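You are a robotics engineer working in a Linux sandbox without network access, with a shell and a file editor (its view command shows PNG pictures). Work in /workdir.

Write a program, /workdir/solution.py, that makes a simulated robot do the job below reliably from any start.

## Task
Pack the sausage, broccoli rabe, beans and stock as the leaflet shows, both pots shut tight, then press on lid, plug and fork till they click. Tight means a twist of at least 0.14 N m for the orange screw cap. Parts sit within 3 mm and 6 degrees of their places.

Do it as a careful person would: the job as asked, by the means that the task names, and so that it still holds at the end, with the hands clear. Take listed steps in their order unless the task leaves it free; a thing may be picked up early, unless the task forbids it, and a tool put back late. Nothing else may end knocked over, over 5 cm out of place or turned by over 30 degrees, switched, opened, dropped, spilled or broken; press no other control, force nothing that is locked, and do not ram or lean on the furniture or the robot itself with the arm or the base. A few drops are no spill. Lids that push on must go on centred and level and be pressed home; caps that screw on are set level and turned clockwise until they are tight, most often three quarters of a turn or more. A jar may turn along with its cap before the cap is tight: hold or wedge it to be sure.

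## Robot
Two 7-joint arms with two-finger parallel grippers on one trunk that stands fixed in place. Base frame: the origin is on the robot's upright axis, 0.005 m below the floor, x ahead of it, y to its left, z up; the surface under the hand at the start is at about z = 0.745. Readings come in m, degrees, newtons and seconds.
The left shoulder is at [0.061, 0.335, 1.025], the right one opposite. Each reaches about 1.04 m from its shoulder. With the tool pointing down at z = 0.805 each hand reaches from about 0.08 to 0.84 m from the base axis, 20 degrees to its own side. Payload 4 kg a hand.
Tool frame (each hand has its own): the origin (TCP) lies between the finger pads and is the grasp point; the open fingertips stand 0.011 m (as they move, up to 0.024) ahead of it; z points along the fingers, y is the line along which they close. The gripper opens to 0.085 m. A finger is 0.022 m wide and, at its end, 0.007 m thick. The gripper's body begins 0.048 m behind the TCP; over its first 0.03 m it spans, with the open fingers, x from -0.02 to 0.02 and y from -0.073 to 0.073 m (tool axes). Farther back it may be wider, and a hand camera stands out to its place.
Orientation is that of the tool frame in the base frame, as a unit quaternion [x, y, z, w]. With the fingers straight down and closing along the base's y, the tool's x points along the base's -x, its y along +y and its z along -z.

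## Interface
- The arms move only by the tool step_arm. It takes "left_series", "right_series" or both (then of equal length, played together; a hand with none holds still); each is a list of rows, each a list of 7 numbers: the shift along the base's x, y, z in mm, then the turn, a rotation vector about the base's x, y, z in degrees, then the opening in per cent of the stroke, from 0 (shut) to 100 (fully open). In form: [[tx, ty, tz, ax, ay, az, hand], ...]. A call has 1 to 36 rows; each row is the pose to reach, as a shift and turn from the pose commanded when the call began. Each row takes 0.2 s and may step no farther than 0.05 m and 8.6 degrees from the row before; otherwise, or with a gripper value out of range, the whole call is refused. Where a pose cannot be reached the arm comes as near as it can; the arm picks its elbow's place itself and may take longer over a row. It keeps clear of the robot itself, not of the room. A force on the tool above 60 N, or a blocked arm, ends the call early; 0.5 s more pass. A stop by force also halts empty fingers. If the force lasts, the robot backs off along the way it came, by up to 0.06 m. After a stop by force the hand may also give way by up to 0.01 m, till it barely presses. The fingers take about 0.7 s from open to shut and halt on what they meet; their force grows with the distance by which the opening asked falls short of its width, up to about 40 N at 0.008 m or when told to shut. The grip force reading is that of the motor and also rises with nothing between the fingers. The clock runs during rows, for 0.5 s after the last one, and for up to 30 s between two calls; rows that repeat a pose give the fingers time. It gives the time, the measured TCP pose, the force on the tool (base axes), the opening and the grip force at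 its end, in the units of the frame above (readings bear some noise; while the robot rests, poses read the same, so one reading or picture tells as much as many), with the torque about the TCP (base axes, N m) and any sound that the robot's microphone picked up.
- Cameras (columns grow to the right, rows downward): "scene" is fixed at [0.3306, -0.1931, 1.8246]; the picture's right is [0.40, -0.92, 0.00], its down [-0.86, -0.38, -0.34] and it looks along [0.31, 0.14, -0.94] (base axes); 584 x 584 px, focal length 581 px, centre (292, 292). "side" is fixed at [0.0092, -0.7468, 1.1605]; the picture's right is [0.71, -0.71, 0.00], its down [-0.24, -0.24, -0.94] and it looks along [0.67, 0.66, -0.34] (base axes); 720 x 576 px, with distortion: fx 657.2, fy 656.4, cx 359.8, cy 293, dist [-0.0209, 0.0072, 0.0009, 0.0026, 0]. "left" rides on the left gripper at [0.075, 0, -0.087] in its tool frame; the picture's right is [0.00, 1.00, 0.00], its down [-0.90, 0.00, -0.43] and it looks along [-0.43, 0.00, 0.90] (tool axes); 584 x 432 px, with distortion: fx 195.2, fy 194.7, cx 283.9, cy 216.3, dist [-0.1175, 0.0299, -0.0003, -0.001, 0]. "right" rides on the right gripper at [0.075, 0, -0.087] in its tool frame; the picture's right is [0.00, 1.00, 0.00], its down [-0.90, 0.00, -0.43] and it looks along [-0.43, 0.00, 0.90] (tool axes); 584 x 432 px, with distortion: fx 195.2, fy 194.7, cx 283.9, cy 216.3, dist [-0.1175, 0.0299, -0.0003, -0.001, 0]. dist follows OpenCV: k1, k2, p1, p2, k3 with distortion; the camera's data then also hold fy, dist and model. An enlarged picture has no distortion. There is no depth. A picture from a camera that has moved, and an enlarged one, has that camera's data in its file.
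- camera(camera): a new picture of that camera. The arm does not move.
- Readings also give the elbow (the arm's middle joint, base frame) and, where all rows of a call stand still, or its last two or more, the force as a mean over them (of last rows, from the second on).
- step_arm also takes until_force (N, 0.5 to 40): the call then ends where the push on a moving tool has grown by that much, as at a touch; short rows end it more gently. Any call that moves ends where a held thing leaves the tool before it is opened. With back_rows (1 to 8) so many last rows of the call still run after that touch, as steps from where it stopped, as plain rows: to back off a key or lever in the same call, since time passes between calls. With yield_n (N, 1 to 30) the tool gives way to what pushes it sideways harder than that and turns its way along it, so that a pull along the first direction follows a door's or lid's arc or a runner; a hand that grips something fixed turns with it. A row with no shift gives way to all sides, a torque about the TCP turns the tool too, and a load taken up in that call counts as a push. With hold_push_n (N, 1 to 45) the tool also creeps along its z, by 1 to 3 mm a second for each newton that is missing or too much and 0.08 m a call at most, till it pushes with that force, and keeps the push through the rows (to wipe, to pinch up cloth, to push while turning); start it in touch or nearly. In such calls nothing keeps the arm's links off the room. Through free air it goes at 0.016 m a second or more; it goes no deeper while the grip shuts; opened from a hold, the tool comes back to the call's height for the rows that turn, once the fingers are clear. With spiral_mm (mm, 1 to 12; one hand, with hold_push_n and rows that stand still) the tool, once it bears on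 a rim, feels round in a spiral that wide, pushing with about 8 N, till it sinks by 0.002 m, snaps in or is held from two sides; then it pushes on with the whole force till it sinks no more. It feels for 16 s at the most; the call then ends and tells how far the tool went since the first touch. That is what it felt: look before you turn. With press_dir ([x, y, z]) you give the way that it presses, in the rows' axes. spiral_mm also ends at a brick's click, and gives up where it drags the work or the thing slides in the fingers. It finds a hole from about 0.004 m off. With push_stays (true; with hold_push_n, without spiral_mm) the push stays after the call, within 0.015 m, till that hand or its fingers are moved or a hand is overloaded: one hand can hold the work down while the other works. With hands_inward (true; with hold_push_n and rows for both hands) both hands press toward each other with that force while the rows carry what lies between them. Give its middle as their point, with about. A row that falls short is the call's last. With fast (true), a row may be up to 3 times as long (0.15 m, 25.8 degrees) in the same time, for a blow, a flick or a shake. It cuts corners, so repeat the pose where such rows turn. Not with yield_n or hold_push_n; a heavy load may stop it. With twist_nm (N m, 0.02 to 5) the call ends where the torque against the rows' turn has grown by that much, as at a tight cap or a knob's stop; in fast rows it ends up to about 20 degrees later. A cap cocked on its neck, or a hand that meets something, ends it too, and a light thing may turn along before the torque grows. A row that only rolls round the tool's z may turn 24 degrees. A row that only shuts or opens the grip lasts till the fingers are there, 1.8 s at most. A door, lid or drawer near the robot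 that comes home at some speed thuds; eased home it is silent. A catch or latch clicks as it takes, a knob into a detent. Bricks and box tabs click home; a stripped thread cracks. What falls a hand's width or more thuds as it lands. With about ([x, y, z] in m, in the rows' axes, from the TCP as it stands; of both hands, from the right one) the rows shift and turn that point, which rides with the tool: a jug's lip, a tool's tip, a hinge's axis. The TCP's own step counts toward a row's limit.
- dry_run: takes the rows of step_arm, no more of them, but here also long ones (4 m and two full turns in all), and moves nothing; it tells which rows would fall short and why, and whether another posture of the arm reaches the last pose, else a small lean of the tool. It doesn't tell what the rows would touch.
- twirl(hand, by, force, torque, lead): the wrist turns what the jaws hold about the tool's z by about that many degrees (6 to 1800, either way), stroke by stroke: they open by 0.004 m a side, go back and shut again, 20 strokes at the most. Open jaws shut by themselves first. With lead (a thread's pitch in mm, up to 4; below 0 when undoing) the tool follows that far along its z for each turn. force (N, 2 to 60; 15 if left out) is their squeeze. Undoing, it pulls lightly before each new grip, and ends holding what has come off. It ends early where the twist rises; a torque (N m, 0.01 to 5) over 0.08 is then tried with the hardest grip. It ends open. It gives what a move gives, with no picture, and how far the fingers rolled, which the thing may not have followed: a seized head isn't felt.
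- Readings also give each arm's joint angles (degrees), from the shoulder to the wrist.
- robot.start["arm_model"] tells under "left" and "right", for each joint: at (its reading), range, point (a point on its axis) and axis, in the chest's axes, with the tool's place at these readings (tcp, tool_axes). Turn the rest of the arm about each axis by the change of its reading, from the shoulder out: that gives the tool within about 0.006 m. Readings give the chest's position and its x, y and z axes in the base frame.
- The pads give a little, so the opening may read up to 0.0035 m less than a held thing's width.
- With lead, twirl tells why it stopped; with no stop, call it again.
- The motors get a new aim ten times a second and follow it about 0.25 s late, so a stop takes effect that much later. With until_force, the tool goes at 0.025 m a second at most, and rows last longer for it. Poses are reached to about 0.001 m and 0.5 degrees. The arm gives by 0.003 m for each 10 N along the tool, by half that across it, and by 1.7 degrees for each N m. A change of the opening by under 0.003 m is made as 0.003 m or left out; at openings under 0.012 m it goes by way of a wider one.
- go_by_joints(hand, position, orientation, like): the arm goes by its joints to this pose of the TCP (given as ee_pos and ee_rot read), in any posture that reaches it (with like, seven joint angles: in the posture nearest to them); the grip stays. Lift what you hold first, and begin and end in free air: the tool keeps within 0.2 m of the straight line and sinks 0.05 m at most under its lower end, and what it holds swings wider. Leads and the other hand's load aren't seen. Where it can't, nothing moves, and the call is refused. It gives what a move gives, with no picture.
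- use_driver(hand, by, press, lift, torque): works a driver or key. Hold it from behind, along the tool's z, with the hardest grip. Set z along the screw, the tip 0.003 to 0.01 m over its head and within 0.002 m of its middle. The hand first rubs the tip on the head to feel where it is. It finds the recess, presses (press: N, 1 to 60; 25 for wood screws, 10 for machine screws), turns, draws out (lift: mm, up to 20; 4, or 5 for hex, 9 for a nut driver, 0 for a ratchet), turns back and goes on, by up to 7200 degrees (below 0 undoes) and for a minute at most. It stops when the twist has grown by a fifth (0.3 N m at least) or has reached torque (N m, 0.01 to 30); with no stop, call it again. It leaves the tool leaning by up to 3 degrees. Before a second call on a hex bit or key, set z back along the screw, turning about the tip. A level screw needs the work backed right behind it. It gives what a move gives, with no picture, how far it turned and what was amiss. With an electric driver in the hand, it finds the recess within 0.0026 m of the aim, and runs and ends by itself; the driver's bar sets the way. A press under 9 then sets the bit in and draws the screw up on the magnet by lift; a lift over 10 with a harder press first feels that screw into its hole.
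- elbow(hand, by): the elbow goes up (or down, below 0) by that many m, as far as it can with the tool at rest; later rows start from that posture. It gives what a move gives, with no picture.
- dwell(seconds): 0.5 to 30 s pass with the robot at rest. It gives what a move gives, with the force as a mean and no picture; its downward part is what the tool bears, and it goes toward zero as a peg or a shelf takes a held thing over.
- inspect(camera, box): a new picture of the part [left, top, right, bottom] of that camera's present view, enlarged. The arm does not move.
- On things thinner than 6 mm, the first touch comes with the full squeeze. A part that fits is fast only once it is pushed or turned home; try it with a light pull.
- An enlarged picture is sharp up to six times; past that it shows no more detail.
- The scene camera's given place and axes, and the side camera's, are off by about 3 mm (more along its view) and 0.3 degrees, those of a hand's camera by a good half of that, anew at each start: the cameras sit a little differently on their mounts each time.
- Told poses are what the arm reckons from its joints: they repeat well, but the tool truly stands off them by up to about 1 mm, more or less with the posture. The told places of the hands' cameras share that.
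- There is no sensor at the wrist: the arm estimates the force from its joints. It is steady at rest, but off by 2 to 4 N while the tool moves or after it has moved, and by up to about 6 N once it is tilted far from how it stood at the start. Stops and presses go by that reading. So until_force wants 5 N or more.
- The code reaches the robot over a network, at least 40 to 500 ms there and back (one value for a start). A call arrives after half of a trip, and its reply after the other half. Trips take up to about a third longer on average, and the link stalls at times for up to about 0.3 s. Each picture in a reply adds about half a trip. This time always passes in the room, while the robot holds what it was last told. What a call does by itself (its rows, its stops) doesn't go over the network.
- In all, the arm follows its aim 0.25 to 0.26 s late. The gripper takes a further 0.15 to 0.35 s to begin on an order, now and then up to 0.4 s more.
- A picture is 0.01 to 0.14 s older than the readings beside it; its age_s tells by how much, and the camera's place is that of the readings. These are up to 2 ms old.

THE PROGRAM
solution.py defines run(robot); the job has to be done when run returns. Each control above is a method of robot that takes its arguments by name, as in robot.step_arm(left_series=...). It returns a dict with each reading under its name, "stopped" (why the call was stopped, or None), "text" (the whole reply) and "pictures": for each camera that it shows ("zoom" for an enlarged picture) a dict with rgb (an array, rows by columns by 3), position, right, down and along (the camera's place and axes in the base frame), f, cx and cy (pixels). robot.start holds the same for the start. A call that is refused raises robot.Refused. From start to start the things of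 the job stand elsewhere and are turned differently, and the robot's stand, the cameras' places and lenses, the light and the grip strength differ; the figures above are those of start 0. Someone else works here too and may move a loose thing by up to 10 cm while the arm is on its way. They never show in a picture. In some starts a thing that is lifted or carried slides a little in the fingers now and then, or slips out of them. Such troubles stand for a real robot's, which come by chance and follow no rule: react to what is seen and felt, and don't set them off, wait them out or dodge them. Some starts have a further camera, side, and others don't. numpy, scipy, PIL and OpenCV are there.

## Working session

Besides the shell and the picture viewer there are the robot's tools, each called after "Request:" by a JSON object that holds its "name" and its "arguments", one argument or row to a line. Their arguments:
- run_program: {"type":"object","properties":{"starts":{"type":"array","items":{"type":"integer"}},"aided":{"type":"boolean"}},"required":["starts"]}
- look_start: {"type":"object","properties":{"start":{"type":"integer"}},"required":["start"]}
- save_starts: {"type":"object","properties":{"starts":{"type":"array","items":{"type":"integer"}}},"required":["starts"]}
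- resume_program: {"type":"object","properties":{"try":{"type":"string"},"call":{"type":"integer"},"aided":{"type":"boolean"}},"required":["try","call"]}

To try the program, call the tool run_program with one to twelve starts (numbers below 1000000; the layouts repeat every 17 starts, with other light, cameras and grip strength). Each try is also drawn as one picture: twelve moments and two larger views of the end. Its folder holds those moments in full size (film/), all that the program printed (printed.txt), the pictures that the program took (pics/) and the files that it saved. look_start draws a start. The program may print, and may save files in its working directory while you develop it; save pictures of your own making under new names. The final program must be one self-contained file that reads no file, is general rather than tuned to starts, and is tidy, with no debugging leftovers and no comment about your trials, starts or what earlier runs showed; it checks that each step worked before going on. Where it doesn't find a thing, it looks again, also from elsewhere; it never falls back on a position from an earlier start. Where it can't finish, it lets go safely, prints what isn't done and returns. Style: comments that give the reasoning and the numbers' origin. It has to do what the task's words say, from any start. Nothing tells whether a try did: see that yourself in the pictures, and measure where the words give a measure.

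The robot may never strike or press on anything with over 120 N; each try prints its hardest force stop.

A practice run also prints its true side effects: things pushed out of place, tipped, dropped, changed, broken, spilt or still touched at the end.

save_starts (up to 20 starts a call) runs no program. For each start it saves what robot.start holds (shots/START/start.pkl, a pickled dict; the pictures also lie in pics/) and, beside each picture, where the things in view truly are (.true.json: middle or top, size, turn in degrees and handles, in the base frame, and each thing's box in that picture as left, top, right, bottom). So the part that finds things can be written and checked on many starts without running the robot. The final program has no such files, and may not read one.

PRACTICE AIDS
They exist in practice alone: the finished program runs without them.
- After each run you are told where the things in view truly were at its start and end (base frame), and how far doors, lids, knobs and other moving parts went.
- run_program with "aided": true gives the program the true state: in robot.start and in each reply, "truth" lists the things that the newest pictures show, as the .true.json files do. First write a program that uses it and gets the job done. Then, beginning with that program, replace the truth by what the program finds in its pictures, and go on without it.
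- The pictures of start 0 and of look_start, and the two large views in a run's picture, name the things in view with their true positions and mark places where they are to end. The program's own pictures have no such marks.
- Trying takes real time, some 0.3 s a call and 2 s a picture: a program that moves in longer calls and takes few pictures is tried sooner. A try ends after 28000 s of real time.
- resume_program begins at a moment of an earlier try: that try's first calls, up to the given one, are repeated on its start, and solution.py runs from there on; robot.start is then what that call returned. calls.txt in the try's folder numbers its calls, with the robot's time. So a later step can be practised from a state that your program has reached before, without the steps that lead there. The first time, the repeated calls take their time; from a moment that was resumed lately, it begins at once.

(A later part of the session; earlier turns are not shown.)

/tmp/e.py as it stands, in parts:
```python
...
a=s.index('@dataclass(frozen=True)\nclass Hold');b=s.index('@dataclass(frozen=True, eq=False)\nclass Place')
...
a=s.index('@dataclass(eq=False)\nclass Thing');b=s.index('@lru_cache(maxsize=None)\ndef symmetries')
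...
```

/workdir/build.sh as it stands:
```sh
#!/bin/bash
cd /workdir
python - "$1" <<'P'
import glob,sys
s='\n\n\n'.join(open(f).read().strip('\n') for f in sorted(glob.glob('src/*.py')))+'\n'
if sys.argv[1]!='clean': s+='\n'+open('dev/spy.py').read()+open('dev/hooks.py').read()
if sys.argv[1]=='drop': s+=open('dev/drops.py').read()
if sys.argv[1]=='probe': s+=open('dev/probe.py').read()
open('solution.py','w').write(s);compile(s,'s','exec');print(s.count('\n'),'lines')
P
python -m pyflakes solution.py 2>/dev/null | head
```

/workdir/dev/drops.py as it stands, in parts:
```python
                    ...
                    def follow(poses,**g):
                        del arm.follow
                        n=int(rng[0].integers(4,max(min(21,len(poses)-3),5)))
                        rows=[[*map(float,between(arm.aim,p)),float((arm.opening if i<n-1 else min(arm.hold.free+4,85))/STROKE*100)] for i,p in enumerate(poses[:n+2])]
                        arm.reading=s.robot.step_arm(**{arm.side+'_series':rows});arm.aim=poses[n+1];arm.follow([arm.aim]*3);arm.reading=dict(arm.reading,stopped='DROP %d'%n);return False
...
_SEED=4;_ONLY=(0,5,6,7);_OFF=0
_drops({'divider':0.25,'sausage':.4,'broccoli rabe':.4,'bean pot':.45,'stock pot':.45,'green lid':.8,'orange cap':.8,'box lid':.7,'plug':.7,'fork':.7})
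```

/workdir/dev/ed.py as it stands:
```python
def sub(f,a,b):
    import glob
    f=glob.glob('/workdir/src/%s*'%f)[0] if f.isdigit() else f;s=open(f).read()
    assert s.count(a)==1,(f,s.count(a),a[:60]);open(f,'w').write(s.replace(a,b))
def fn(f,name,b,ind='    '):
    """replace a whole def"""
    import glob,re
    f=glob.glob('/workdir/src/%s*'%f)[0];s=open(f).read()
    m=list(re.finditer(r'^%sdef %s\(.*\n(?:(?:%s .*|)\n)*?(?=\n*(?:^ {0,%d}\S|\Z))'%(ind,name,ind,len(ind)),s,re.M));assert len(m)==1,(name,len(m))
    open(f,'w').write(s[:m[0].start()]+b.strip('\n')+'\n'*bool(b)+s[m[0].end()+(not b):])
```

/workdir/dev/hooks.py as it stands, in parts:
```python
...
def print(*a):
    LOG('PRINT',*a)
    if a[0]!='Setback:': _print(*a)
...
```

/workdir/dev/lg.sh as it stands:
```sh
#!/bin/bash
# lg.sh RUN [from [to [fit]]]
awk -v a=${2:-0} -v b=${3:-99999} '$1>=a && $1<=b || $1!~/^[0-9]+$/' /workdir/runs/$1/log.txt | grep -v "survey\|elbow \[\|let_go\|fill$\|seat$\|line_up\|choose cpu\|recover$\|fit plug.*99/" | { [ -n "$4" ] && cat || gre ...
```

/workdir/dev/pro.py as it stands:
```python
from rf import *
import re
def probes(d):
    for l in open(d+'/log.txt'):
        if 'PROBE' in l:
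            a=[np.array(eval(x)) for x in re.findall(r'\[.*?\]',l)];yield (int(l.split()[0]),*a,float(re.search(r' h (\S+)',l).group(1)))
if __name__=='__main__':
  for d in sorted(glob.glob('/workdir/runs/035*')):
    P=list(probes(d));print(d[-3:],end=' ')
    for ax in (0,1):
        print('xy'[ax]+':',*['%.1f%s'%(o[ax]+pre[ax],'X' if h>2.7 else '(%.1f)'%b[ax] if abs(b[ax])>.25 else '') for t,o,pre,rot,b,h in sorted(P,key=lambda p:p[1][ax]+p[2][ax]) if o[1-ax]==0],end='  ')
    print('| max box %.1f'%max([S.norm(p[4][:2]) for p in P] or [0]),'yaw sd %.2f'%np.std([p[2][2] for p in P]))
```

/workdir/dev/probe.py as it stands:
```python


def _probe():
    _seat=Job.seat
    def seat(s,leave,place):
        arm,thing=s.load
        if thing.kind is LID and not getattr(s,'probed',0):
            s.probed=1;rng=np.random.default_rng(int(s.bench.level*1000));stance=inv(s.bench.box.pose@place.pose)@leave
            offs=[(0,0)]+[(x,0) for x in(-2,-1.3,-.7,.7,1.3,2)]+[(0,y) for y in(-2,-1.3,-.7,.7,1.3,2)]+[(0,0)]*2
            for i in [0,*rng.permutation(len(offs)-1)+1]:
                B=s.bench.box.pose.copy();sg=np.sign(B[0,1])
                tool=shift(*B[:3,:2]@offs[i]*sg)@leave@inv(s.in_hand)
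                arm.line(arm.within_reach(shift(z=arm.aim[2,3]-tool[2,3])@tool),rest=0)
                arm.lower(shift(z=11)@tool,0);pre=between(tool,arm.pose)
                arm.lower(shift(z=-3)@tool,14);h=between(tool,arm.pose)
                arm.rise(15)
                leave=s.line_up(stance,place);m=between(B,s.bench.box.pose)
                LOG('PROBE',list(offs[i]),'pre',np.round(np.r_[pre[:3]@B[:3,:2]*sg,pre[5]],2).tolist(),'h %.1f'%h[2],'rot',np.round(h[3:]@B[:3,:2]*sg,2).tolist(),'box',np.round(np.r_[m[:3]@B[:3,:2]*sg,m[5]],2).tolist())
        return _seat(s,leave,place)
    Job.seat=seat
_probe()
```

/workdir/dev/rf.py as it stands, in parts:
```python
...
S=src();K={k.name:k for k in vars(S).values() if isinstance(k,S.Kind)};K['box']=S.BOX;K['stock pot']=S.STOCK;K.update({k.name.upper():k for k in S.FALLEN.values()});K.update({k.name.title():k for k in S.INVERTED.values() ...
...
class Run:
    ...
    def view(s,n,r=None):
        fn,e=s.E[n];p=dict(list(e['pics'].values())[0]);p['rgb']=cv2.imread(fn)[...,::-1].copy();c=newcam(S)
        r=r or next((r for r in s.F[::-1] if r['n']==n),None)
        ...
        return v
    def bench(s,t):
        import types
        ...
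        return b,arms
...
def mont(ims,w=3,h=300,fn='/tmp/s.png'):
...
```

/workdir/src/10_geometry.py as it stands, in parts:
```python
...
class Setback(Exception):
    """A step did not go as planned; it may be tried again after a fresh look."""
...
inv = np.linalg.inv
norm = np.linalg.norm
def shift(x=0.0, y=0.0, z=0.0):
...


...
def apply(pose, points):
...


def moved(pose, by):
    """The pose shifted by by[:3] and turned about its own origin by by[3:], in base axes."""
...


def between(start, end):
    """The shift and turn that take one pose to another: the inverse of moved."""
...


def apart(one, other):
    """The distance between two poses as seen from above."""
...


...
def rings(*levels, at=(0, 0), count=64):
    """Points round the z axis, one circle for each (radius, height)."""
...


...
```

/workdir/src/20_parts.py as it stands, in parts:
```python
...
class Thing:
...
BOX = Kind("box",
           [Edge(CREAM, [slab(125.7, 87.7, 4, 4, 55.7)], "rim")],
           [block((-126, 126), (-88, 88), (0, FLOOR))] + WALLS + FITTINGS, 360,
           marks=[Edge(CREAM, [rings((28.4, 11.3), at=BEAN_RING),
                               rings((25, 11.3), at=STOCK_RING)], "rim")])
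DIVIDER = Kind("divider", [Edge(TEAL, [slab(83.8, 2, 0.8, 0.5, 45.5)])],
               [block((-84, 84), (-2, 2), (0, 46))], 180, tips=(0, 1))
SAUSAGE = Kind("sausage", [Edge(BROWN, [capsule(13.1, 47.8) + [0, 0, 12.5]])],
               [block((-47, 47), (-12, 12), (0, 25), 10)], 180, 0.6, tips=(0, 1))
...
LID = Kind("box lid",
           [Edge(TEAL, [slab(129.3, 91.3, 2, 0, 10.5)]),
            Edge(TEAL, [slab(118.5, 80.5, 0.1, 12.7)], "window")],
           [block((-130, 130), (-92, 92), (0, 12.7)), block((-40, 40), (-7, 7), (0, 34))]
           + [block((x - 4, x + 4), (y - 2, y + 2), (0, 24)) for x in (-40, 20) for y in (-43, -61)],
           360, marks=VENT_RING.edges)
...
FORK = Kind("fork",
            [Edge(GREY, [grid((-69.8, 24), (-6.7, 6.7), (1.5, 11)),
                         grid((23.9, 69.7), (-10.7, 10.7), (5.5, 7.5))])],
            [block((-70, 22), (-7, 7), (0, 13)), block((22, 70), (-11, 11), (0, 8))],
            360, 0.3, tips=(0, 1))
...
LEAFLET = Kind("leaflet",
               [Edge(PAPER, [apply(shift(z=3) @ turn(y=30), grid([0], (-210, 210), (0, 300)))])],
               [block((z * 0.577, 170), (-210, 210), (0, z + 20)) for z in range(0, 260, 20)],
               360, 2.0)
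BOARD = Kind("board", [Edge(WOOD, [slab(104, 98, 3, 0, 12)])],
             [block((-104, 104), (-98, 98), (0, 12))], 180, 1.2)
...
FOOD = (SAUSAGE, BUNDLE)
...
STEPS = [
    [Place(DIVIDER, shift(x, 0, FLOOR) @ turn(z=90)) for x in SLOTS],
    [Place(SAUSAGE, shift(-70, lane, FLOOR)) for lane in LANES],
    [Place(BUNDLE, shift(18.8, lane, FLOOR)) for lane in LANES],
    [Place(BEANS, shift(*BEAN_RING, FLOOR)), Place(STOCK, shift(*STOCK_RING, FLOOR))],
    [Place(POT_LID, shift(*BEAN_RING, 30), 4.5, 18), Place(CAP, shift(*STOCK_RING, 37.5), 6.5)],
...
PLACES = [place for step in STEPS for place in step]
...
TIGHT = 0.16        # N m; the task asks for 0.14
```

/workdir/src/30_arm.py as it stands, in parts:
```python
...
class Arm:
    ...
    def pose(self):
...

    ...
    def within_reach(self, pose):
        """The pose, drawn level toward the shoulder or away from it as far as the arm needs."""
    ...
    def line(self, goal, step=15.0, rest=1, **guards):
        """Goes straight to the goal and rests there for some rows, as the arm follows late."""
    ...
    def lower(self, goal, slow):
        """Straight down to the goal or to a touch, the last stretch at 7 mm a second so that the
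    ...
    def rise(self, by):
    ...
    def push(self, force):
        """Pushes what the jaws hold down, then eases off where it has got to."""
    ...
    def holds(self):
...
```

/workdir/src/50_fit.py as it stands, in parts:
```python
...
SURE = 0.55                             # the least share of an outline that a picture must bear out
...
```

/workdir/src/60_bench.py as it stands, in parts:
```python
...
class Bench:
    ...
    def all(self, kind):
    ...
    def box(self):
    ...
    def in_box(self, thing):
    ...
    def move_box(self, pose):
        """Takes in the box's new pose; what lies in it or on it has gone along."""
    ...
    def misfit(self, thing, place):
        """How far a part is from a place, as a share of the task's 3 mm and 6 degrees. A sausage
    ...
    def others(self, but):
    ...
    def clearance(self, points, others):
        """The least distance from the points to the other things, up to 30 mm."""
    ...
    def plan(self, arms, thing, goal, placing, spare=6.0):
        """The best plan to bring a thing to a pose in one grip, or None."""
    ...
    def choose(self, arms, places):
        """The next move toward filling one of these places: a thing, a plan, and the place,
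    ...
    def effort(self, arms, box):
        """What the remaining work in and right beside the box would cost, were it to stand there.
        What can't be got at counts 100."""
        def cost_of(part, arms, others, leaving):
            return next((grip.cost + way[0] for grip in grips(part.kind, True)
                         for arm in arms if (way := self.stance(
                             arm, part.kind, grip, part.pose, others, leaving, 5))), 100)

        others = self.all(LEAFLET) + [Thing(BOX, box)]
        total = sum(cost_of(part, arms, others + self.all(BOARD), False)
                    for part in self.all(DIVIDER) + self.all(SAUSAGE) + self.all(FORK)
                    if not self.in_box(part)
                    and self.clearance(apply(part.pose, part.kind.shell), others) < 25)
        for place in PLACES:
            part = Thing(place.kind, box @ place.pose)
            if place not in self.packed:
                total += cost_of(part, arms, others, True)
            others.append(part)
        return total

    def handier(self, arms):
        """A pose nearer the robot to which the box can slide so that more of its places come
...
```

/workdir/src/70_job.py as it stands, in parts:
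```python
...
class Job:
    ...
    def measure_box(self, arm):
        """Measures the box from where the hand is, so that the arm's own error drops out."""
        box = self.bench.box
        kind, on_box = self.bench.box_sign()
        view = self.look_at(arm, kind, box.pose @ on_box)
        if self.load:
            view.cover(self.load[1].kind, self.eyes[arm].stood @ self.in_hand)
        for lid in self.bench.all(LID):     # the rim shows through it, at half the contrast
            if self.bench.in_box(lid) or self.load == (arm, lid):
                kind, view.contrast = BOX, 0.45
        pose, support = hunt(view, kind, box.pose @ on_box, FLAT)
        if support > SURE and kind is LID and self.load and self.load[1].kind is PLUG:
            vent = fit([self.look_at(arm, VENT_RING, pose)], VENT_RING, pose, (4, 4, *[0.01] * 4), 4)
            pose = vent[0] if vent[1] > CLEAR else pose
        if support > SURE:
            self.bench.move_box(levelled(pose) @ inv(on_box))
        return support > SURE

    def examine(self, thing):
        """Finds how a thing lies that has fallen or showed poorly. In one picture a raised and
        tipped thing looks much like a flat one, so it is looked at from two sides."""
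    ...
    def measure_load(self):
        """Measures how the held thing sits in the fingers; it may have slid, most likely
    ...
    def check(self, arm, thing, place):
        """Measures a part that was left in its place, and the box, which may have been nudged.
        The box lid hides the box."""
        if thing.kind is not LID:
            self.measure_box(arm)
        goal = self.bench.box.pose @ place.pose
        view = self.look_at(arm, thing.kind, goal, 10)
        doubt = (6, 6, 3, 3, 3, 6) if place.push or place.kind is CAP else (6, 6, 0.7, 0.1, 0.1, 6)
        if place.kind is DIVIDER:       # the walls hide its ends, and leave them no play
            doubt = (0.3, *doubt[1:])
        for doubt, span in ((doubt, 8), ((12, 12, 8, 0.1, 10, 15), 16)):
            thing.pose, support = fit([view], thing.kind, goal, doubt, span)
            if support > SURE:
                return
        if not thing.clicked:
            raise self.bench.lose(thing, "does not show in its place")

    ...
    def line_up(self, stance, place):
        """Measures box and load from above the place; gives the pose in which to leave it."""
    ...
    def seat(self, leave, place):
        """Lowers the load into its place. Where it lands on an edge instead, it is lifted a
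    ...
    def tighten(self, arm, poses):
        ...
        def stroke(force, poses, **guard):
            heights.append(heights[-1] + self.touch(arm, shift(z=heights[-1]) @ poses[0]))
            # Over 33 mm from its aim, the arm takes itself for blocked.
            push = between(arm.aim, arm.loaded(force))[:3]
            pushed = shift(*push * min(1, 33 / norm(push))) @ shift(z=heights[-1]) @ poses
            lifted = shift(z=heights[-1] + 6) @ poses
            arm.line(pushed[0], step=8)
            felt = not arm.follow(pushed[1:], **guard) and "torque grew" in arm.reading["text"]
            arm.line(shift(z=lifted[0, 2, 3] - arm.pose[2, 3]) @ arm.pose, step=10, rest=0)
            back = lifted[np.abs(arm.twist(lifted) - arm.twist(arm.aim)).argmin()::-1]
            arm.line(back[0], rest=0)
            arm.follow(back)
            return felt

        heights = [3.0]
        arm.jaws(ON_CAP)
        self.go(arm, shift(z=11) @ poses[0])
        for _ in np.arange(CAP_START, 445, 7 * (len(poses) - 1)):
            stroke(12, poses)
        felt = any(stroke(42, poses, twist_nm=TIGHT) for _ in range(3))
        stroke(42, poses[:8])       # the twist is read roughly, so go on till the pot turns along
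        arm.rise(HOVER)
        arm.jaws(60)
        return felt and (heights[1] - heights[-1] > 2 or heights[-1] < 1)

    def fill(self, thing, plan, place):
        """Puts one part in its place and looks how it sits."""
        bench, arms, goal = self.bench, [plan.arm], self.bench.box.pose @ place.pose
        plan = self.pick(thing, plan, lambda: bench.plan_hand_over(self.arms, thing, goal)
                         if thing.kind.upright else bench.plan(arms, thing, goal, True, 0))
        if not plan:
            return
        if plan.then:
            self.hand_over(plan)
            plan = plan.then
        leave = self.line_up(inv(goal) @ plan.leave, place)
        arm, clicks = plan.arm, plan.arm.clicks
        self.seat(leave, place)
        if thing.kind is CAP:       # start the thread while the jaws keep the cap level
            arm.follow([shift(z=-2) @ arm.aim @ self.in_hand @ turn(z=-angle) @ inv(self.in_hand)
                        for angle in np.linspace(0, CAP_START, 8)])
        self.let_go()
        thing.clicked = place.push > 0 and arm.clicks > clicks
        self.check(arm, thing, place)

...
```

```bash
cd /workdir/dev; ./lg.sh 035_start324 1260 1300 | head; cat > _t.py <<'E'
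from rf import *
import time
R=Run('035_start324');b,arms=R.bench(1289)
th=b.all(S.PLUG)[0]
print(S.apply(S.inv(b.box.pose),th.pose[:3,3]),th.pose[:3,2]@b.box.pose[:3,:3],[(t.kind.name,int(S.apart(t.pose,th.pose))) for t in b.things])
n=max(r['n'] for r in R.F if r['tag']=='examine' and r['kind'].lower()=='plug')
mont([R.view(n-1 if n-1 in R.E else max(k for k in R.E if k<n)).picture['rgb'],R.view(n).picture['rgb']],2,260)
E
OMP_NUM_THREADS=1 python _t.py; for s in 304 313 320 322 323 324 325 326; do awk '/PROBE/{n++} n==15&&/lower ->/{gsub(/[][,]/,"");printf "%s ", $7-3} n==15&&/check ->/{print "";exit}' ../runs/035_start$s/log.txt; done
```

```text
 1260 lower -> True [-0.5 0 -0.4 -0.2 -0.2 0] F [-2.0 1.0 2.6] gap 40.3
 1262 lower -> True [-0.2 0.1 -0.3 0 -0.2 0.1] F [-0.9 -0.2 1.9] gap 40.3
 1264 pick -> gap 13.9 F 39.4 cost 3.9 [11.3 496.4 783.7 0 -9.8 -1.5] drop 0
 1268 #711 step_arm ['stopped in row 15 (left hand): the held thing left the tool']
 1268 PRINT Setback: the left arm was stopped: stopped in row 15 (left hand): the held thing left the tool; the commanded pose is now the me
 1271 peek
 1280 examine PLUG [677.4 231.6 748.0]
 1289 examine -> plug z 0.94 err [-0.9 1.0 -0.7] tilt 33/29
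 1289 drag
 1289 PRINT Setback: the fingertips can't get on top of the plug
[-148.4  -69.5    1.1] [ 0.5 -0.3  0.8] [('box', 163), ('leaflet', 243), ('rack', 162), ('board', 438), ('fork', 237), ('wooden ring', 173), ('plug', 0)]
1.4 
6.6 1.9 
0.6 
6.9 4.1 5.9 1.4 
6.4 6.1 5.9 6.4 6.6 5.9 5.7 5.8 6.8 6.5 2.1 
0.7 
6.9 4.5 6 0.4 
0.8 
```

View /tmp/s.png

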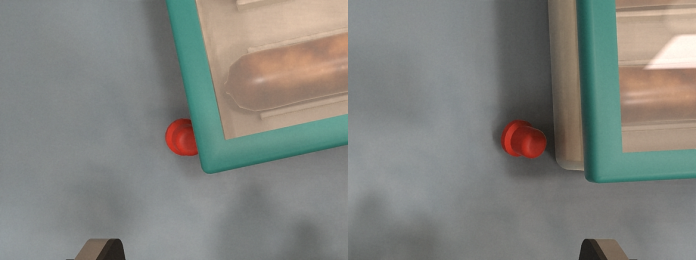

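```bash
cd /workdir/dev; cat > _t.py <<'E'
from pro import *
for d in sorted(glob.glob('/workdir/runs/035*')):
    print(d[-3:],*['(%g,%g)>%.1f,%.1f h%.0f'%(*o,-rot[1],rot[0],h) for t,o,pre,rot,b,h in sorted(probes(d),key=lambda p:(p[1][0]==0,p[1].sum())) if h>2.7],sep='  ')
E
OMP_NUM_THREADS=1 python _t.py
```

```text
304  (0.7,0)>-0.2,0.1 h8  (1.3,0)>-0.8,-0.3 h4  (2,0)>0.1,-0.2 h8  (0,-2)>0.1,0.4 h5  (0,0.7)>-0.6,-0.1 h4  (0,1.3)>0.5,0.0 h5  (0,2)>0.1,-0.1 h8
313  (-2,0)>0.5,-0.1 h5  (0.7,0)>0.3,-0.3 h7  (2,0)>-0.7,0.0 h4  (0,-2)>-0.1,0.5 h5  (0,-1.3)>0.6,-0.0 h4  (0,2)>0.1,-0.5 h6
320  (2,0)>-0.4,-0.1 h7  (0,-2)>0.1,0.2 h3  (0,0)>0.3,-0.2 h5  (0,0.7)>-0.1,-0.1 h8  (0,1.3)>0.1,-0.1 h5
322  (-1.3,0)>0.2,-0.0 h8  (-0.7,0)>-0.7,0.1 h4  (0.7,0)>0.3,0.2 h8  (1.3,0)>-1.2,-0.1 h4  (2,0)>-1.3,-0.0 h4  (0,-2)>0.2,-0.0 h8  (0,-1.3)>0.1,0.1 h8  (0,-0.7)>0.3,-0.0 h8  (0,0)>0.3,0.1 h8  (0,0)>0.4,0.0 h8  (0,0.7)>-0.7,0.1 h4  (0,1.3)>0.3,-0.1 h8  (0,2)>0.4,0.0 h8
323  (-2,0)>0.3,-0.1 h4  (-0.7,0)>-0.3,-0.0 h3  (0.7,0)>0.2,-0.1 h6  (2,0)>0.4,-0.0 h6  (0,-2)>0.1,0.1 h4  (0,-0.7)>-0.8,0.0 h5  (0,0)>-0.1,-0.1 h3  (0,0.7)>-0.0,-0.3 h7  (0,2)>-0.0,-0.1 h6
324  (-2,0)>0.4,0.4 h6  (-1.3,0)>0.4,-0.1 h8  (2,0)>-0.7,0.1 h3  (0,-2)>0.4,0.1 h5  (0,0)>0.0,-0.2 h8  (0,1.3)>0.1,-0.2 h7  (0,2)>0.6,-0.6 h5
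325  (-2,0)>0.2,-0.4 h6  (-1.3,0)>1.1,-0.3 h4  (0.7,0)>0.3,-0.3 h7  (1.3,0)>-0.8,0.2 h4  (2,0)>-0.6,-0.1 h3  (0,-2)>-0.6,0.7 h5  (0,-1.3)>-0.6,0.3 h6  (0,0)>0.3,0.2 h8  (0,0.7)>0.2,-0.0 h8  (0,1.3)>0.3,-0.3 h6  (0,2)>-0.1,-0.6 h5
326  (-2,0)>-0.2,-0.4 h3  (0.7,0)>-0.8,0.0 h4  (1.3,0)>-0.0,-0.1 h4  (2,0)>-0.7,0.1 h4  (0,-2)>0.6,0.0 h8  (0,2)>0.2,-0.3 h8
```

```bash
cd /workdir/dev; cat > _t.py <<'E'
from pro import *
for d in sorted(glob.glob('/workdir/runs/035*')):
    print(d[-3:],*['%+.2f:%.0f'%(pre[2],h) for t,o,pre,rot,b,h in sorted(probes(d),key=lambda p:p[2][2]) if S.norm(o)<1],'| box yaw moves',*['%+.2f'%(b[2]-pre[2]) for t,o,pre,rot,b,h in probes(d) if h<2.7 and S.norm(b[:2])>0.7])
E
OMP_NUM_THREADS=1 python _t.py
```

```text
304 -0.24:1 -0.09:2 -0.05:1 -0.03:4 +0.08:0 +0.12:-1 +0.43:8 | box yaw moves +0.03 -0.13 -0.01 -0.05
313 -0.14:1 -0.10:1 -0.07:1 -0.01:1 +0.04:1 +0.20:-0 +0.27:7 | box yaw moves -0.16 +0.06 +0.01 +0.08 -0.06
320 -0.11:8 -0.04:2 -0.02:5 -0.01:0 -0.01:-0 +0.02:1 +0.08:1 | box yaw moves +0.04 +0.00 +0.13
322 -0.44:8 -0.23:1 -0.20:8 -0.03:8 -0.00:8 +0.02:4 +0.12:4 | box yaw moves -0.11
323 -0.38:7 -0.12:3 -0.08:1 -0.01:1 +0.04:5 +0.08:3 +0.28:6 | box yaw moves +0.28 +0.22
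324 -0.04:1 +0.04:1 +0.05:1 +0.05:1 +0.06:1 +0.07:8 +0.12:0 | box yaw moves +0.10
325 -0.40:2 -0.34:7 -0.20:8 -0.11:-1 -0.08:-0 +0.31:1 +0.39:8 | box yaw moves
326 -0.12:0 -0.07:1 -0.02:1 -0.02:1 +0.00:4 +0.02:1 +0.09:1 | box yaw moves +0.02
```

```bash
cd /workdir/dev; cat > _e.py <<'E'
from ed import *
fn('70','seat','''    def seat(self, stance, place):
        """Lowers the load into its place. Where it lands on an edge instead, it is lifted and
        tried again close by: the seats leave only about 1 mm of play. Heights are good to about
        1 mm, so one that is too great still counts if another try ended higher yet."""
        arm, thing = self.load
        clicks, soft, highest = arm.clicks, thing.kind in FOOD, 0
        # A divider that is two thirds down its slots drops the rest, however it has slid.
        proud = 15 if thing.kind is DIVIDER else place.proud
        tries = np.vstack([np.zeros((2, 3)), rings((0.7, 0), count=4),
                           rings((1.3, 0), (2.2, 0), count=6)])
        leave = self.line_up(stance, place)
        for aside in tries[:3 if soft else None]:
            tool = shift(*-aside) @ leave @ inv(self.in_hand)
            arm.line(arm.within_reach(shift(z=arm.aim[2, 3] - tool[2, 3]) @ tool), rest=0)
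            arm.lower(shift(z=0.5 if soft else -3) @ tool, 5 if soft else 14)
            # Pushed or slid off the rim, the box lid may jolt the food out of place.
            if thing.kind is LID and arm.pose[2, 3] - tool[2, 3] > proud:
                leave = self.line_up(stance, place)
                continue
            if place.push and arm.clicks == clicks:
                arm.push(place.push)
            if not arm.holds():
                break
            height = arm.pose[2, 3] - tool[2, 3]
            highest = max(highest, height)
            if arm.clicks > clicks or height < np.clip(highest - 1.5, proud, proud + 0.7):
                arm.line(shift(z=max(arm.pose[2, 3] - arm.aim[2, 3], 0)) @ arm.aim, rest=0)
                return
            arm.rise(4)
            if not aside.any():
                self.measure_load()
        raise Setback(f"the {thing.kind.name} does not go into its place")
''')
sub('70','''        leave = self.line_up(inv(goal) @ plan.leave, place)
        arm, clicks = plan.arm, plan.arm.clicks
        self.seat(leave, place)
''','''        arm, clicks = plan.arm, plan.arm.clicks
        self.seat(inv(goal) @ plan.leave, place)
''')
sub('70','''        The box lid hides the box."""''','''        The box lid hides the box, but as it was felt to go on, the box is right under it."""''')
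sub('70','''            if support > SURE:
                return
        if not thing.clicked:''','''            if support > SURE:
                if thing.kind is LID and self.bench.misfit(thing, place) < 2:
                    nudge = between(goal, thing.pose) * [1, 1, 0, 0, 0, 1]
                    self.bench.box.pose = moved(self.bench.box.pose, nudge)
                return
        if not thing.clicked:''')
sub('60','''        others = self.all(LEAFLET) + [Thing(BOX, box)]
        total = sum(cost_of(part, arms, others + self.all(BOARD), False)
                    for part in self.all(DIVIDER) + self.all(SAUSAGE) + self.all(FORK)
                    if not self.in_box(part)
                    and self.clearance(apply(part.pose, part.kind.shell), others) < 25)
        for place in PLACES:
            part = Thing(place.kind, box @ place.pose)
            if place not in self.packed:
                total += cost_of(part, arms, others, True)
            others.append(part)
        return total
''','''        others = [*self.all(LEAFLET), Thing(BOX, box),
                  *(Thing(place.kind, box @ place.pose) for place in self.packed)]
        total = sum(cost_of(part, others + self.all(BOARD), False) for part in self.things
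                    if (part.examined or part.kind in (DIVIDER, SAUSAGE, FORK))
                    and not self.in_box(part)
                    and self.clearance(apply(part.pose, part.kind.shell), others) < 25)
        for place in PLACES:
            if place not in self.packed:
                others.append(Thing(place.kind, box @ place.pose))
                total += cost_of(others[-1], others[:-1], True)
        return total
''')
sub('60','def cost_of(part, arms, others, leaving):','def cost_of(part, others, leaving):')
E
python _e.py; grep -n "'seat'" hooks.py | cut -c1-160; cat > _t.py <<'E'
from rf import *
import time
R=Run('035_start324');b,arms=R.bench(1289)
th=b.all(S.PLUG)[0];th.examined=True
t=time.time();g=b.handier(arms);print(S.between(b.box.pose,g),time.time()-t);b.move_box(g)
t,p,pl=b.choose(arms,S.STEPS[6]);print(p.cost,p.arm.side,pl is not None)
E
OMP_NUM_THREADS=1 python _t.py; OMP_NUM_THREADS=1 python - <<'E'
import glob,re
for d in sorted(glob.glob('/workdir/runs/03[45]*')):
    o=[]
    for l in open(d+'/log.txt'):
        m=re.findall(r"\], (-?[\d.]+)\)",l)
        if len(m)==2 and 'chick' in l: o.append((float(m[0]),float(m[1])))
    w=lambda a:(a+180)%360-180
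    print(d[-3:],' '.join('%d/%d'%(-w((b[1]-b[0])-(a[1]-a[0])),-w(b[0]-a[0])) for a,b in zip(o,o[1:])),end=' | ')
E
```

```text
53:_wrap(Job,'seat',lambda s,l,p:_rel() if p.kind is CAP else [])
[-33.8 -25.    0.    0.    0.    0. ] 0.7606537342071533
6.423186549855017 left True
311 0/40 0/0 144/2 145/2 139/4 13/2 7/8 2/45 | 312 6/34 0/0 144/2 145/2 133/13 5/0 5/-2 12/30 | 313 6/33 0/0 146/1 146/1 130/13 14/-3 7/33 | 314 1/39 0/0 144/2 146/1 134/14 14/-1 10/38 | 315 8/32 0/0 146/1 147/0 128/17 13/-1 8/36 | 316 2/39 0/0 81/2 82/2 82/2 84/1 81/2 27/1 2/46 | 317 7/33 0/0 142/4 146/1 133/10 6/-2 15/33 | 318 5/35 0/0 144/2 146/1 132/8 12/-2 11/32 | 319 -1/39 0/0 144/3 145/2 137/9 13/0 11/37 | 320 35/5 0/0 145/2 146/1 102/38 3/1 8/-3 10/37 | 321 2/38 0/0 146/1 145/2 135/10 9/-4 13/35 | 322 0/40 0/0 143/3 145/2 138/9 17/-2 7/42 | 304 9/30 0/0 144/3 146/1 126/21 11/-3 13/36 | 313 0/40 0/0 144/3 147/1 134/12 20/5 5/42 | 320 18/22 0/0 146/1 147/0 120/23 12/1 8/38 | 322 -12/-3 0/0 145/1 144/3 137/8 21/-5 3/46 | 323 1/40 0/0 146/1 144/2 136/11 11/1 5/-1 8/39 | 324 0/40 0/0 144/2 145/2 136/6 12/0 5/12 | 325 3/36 0/0 146/1 145/2 131/16 8/-2 16/32 | 326 17/23 0/0 146/1 147/0 121/20 7/-2 13/30 | 
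```

```bash
cd /workdir/dev; ./lg.sh 035_start324 845 885 | cut -c1-110; cat > _e.py <<'E'
from ed import *
sub('70','''            felt = not arm.follow(pushed[1:], **guard) and "torque grew" in arm.reading["text"]
''','''            stop = "" if arm.follow(pushed[1:], **guard) else arm.reading["text"]
''')
sub('70','''            return felt

''','''            return stop

''')
sub('70','''        felt = any(stroke(42, poses, twist_nm=TIGHT) for _ in range(3))
        stroke(42, poses[:8])       # the twist is read roughly, so go on till the pot turns along
''','''        felt = any("torque grew" in stroke(42, poses, twist_nm=TIGHT) for _ in range(3))
        # The twist is read roughly, so a whole further stroke goes on till the pot turns along.
        felt &= not all(stroke(42, poses[:8]) for _ in range(3))
''')
E
python _e.py; sed -i 's/^_SEED=.*/_SEED=5;_ONLY=(0,2,3,4);_OFF=0/' drops.py; sed -i "s/'divider':0.25/'divider':0/" drops.py; cd ..; rm -rf tmp/src_036; cp -r src tmp/src_036; ./build.sh drop
```

```text
 859 lower -> False [-0.1 0.5 10.6 -0.3 0 -0.1] F [-1.6 0.8 2.2] gap 18.0
 859 touch -> -1.4 [('chick' [88.0 -42.0 26.0] 148.0) ('orang' [88.0 -42.0 45.0] 149.0)]
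 862 #470 step_arm ['stopped in row 3 (left hand): the torque grew by the amount asked']
 867 lower -> False [0.5 0.4 12.2 0 0 0] F [-1.1 -0.1 0.1] gap 17.7
 867 touch -> 0.2 [('chick' [89.0 -42.0 26.0] 148.0) ('orang' [89.0 -42.0 45.0] 137.0)]
 872 #477 step_arm ['stopped in row 3 (left hand): the held thing left the tool']
 879 tighten -> ('chick' [89.0 -42.0 26.0] 136.0) ('orang' [89.0 -42.0 45.0] 120.0)
 879 pick ===== green lid right cost 6.92 [14.2 511.7 773.4 0.3 -20.0 0.9] [24.0 790.8 803.2 11.3 -16.5 34.4]
2564 lines
```

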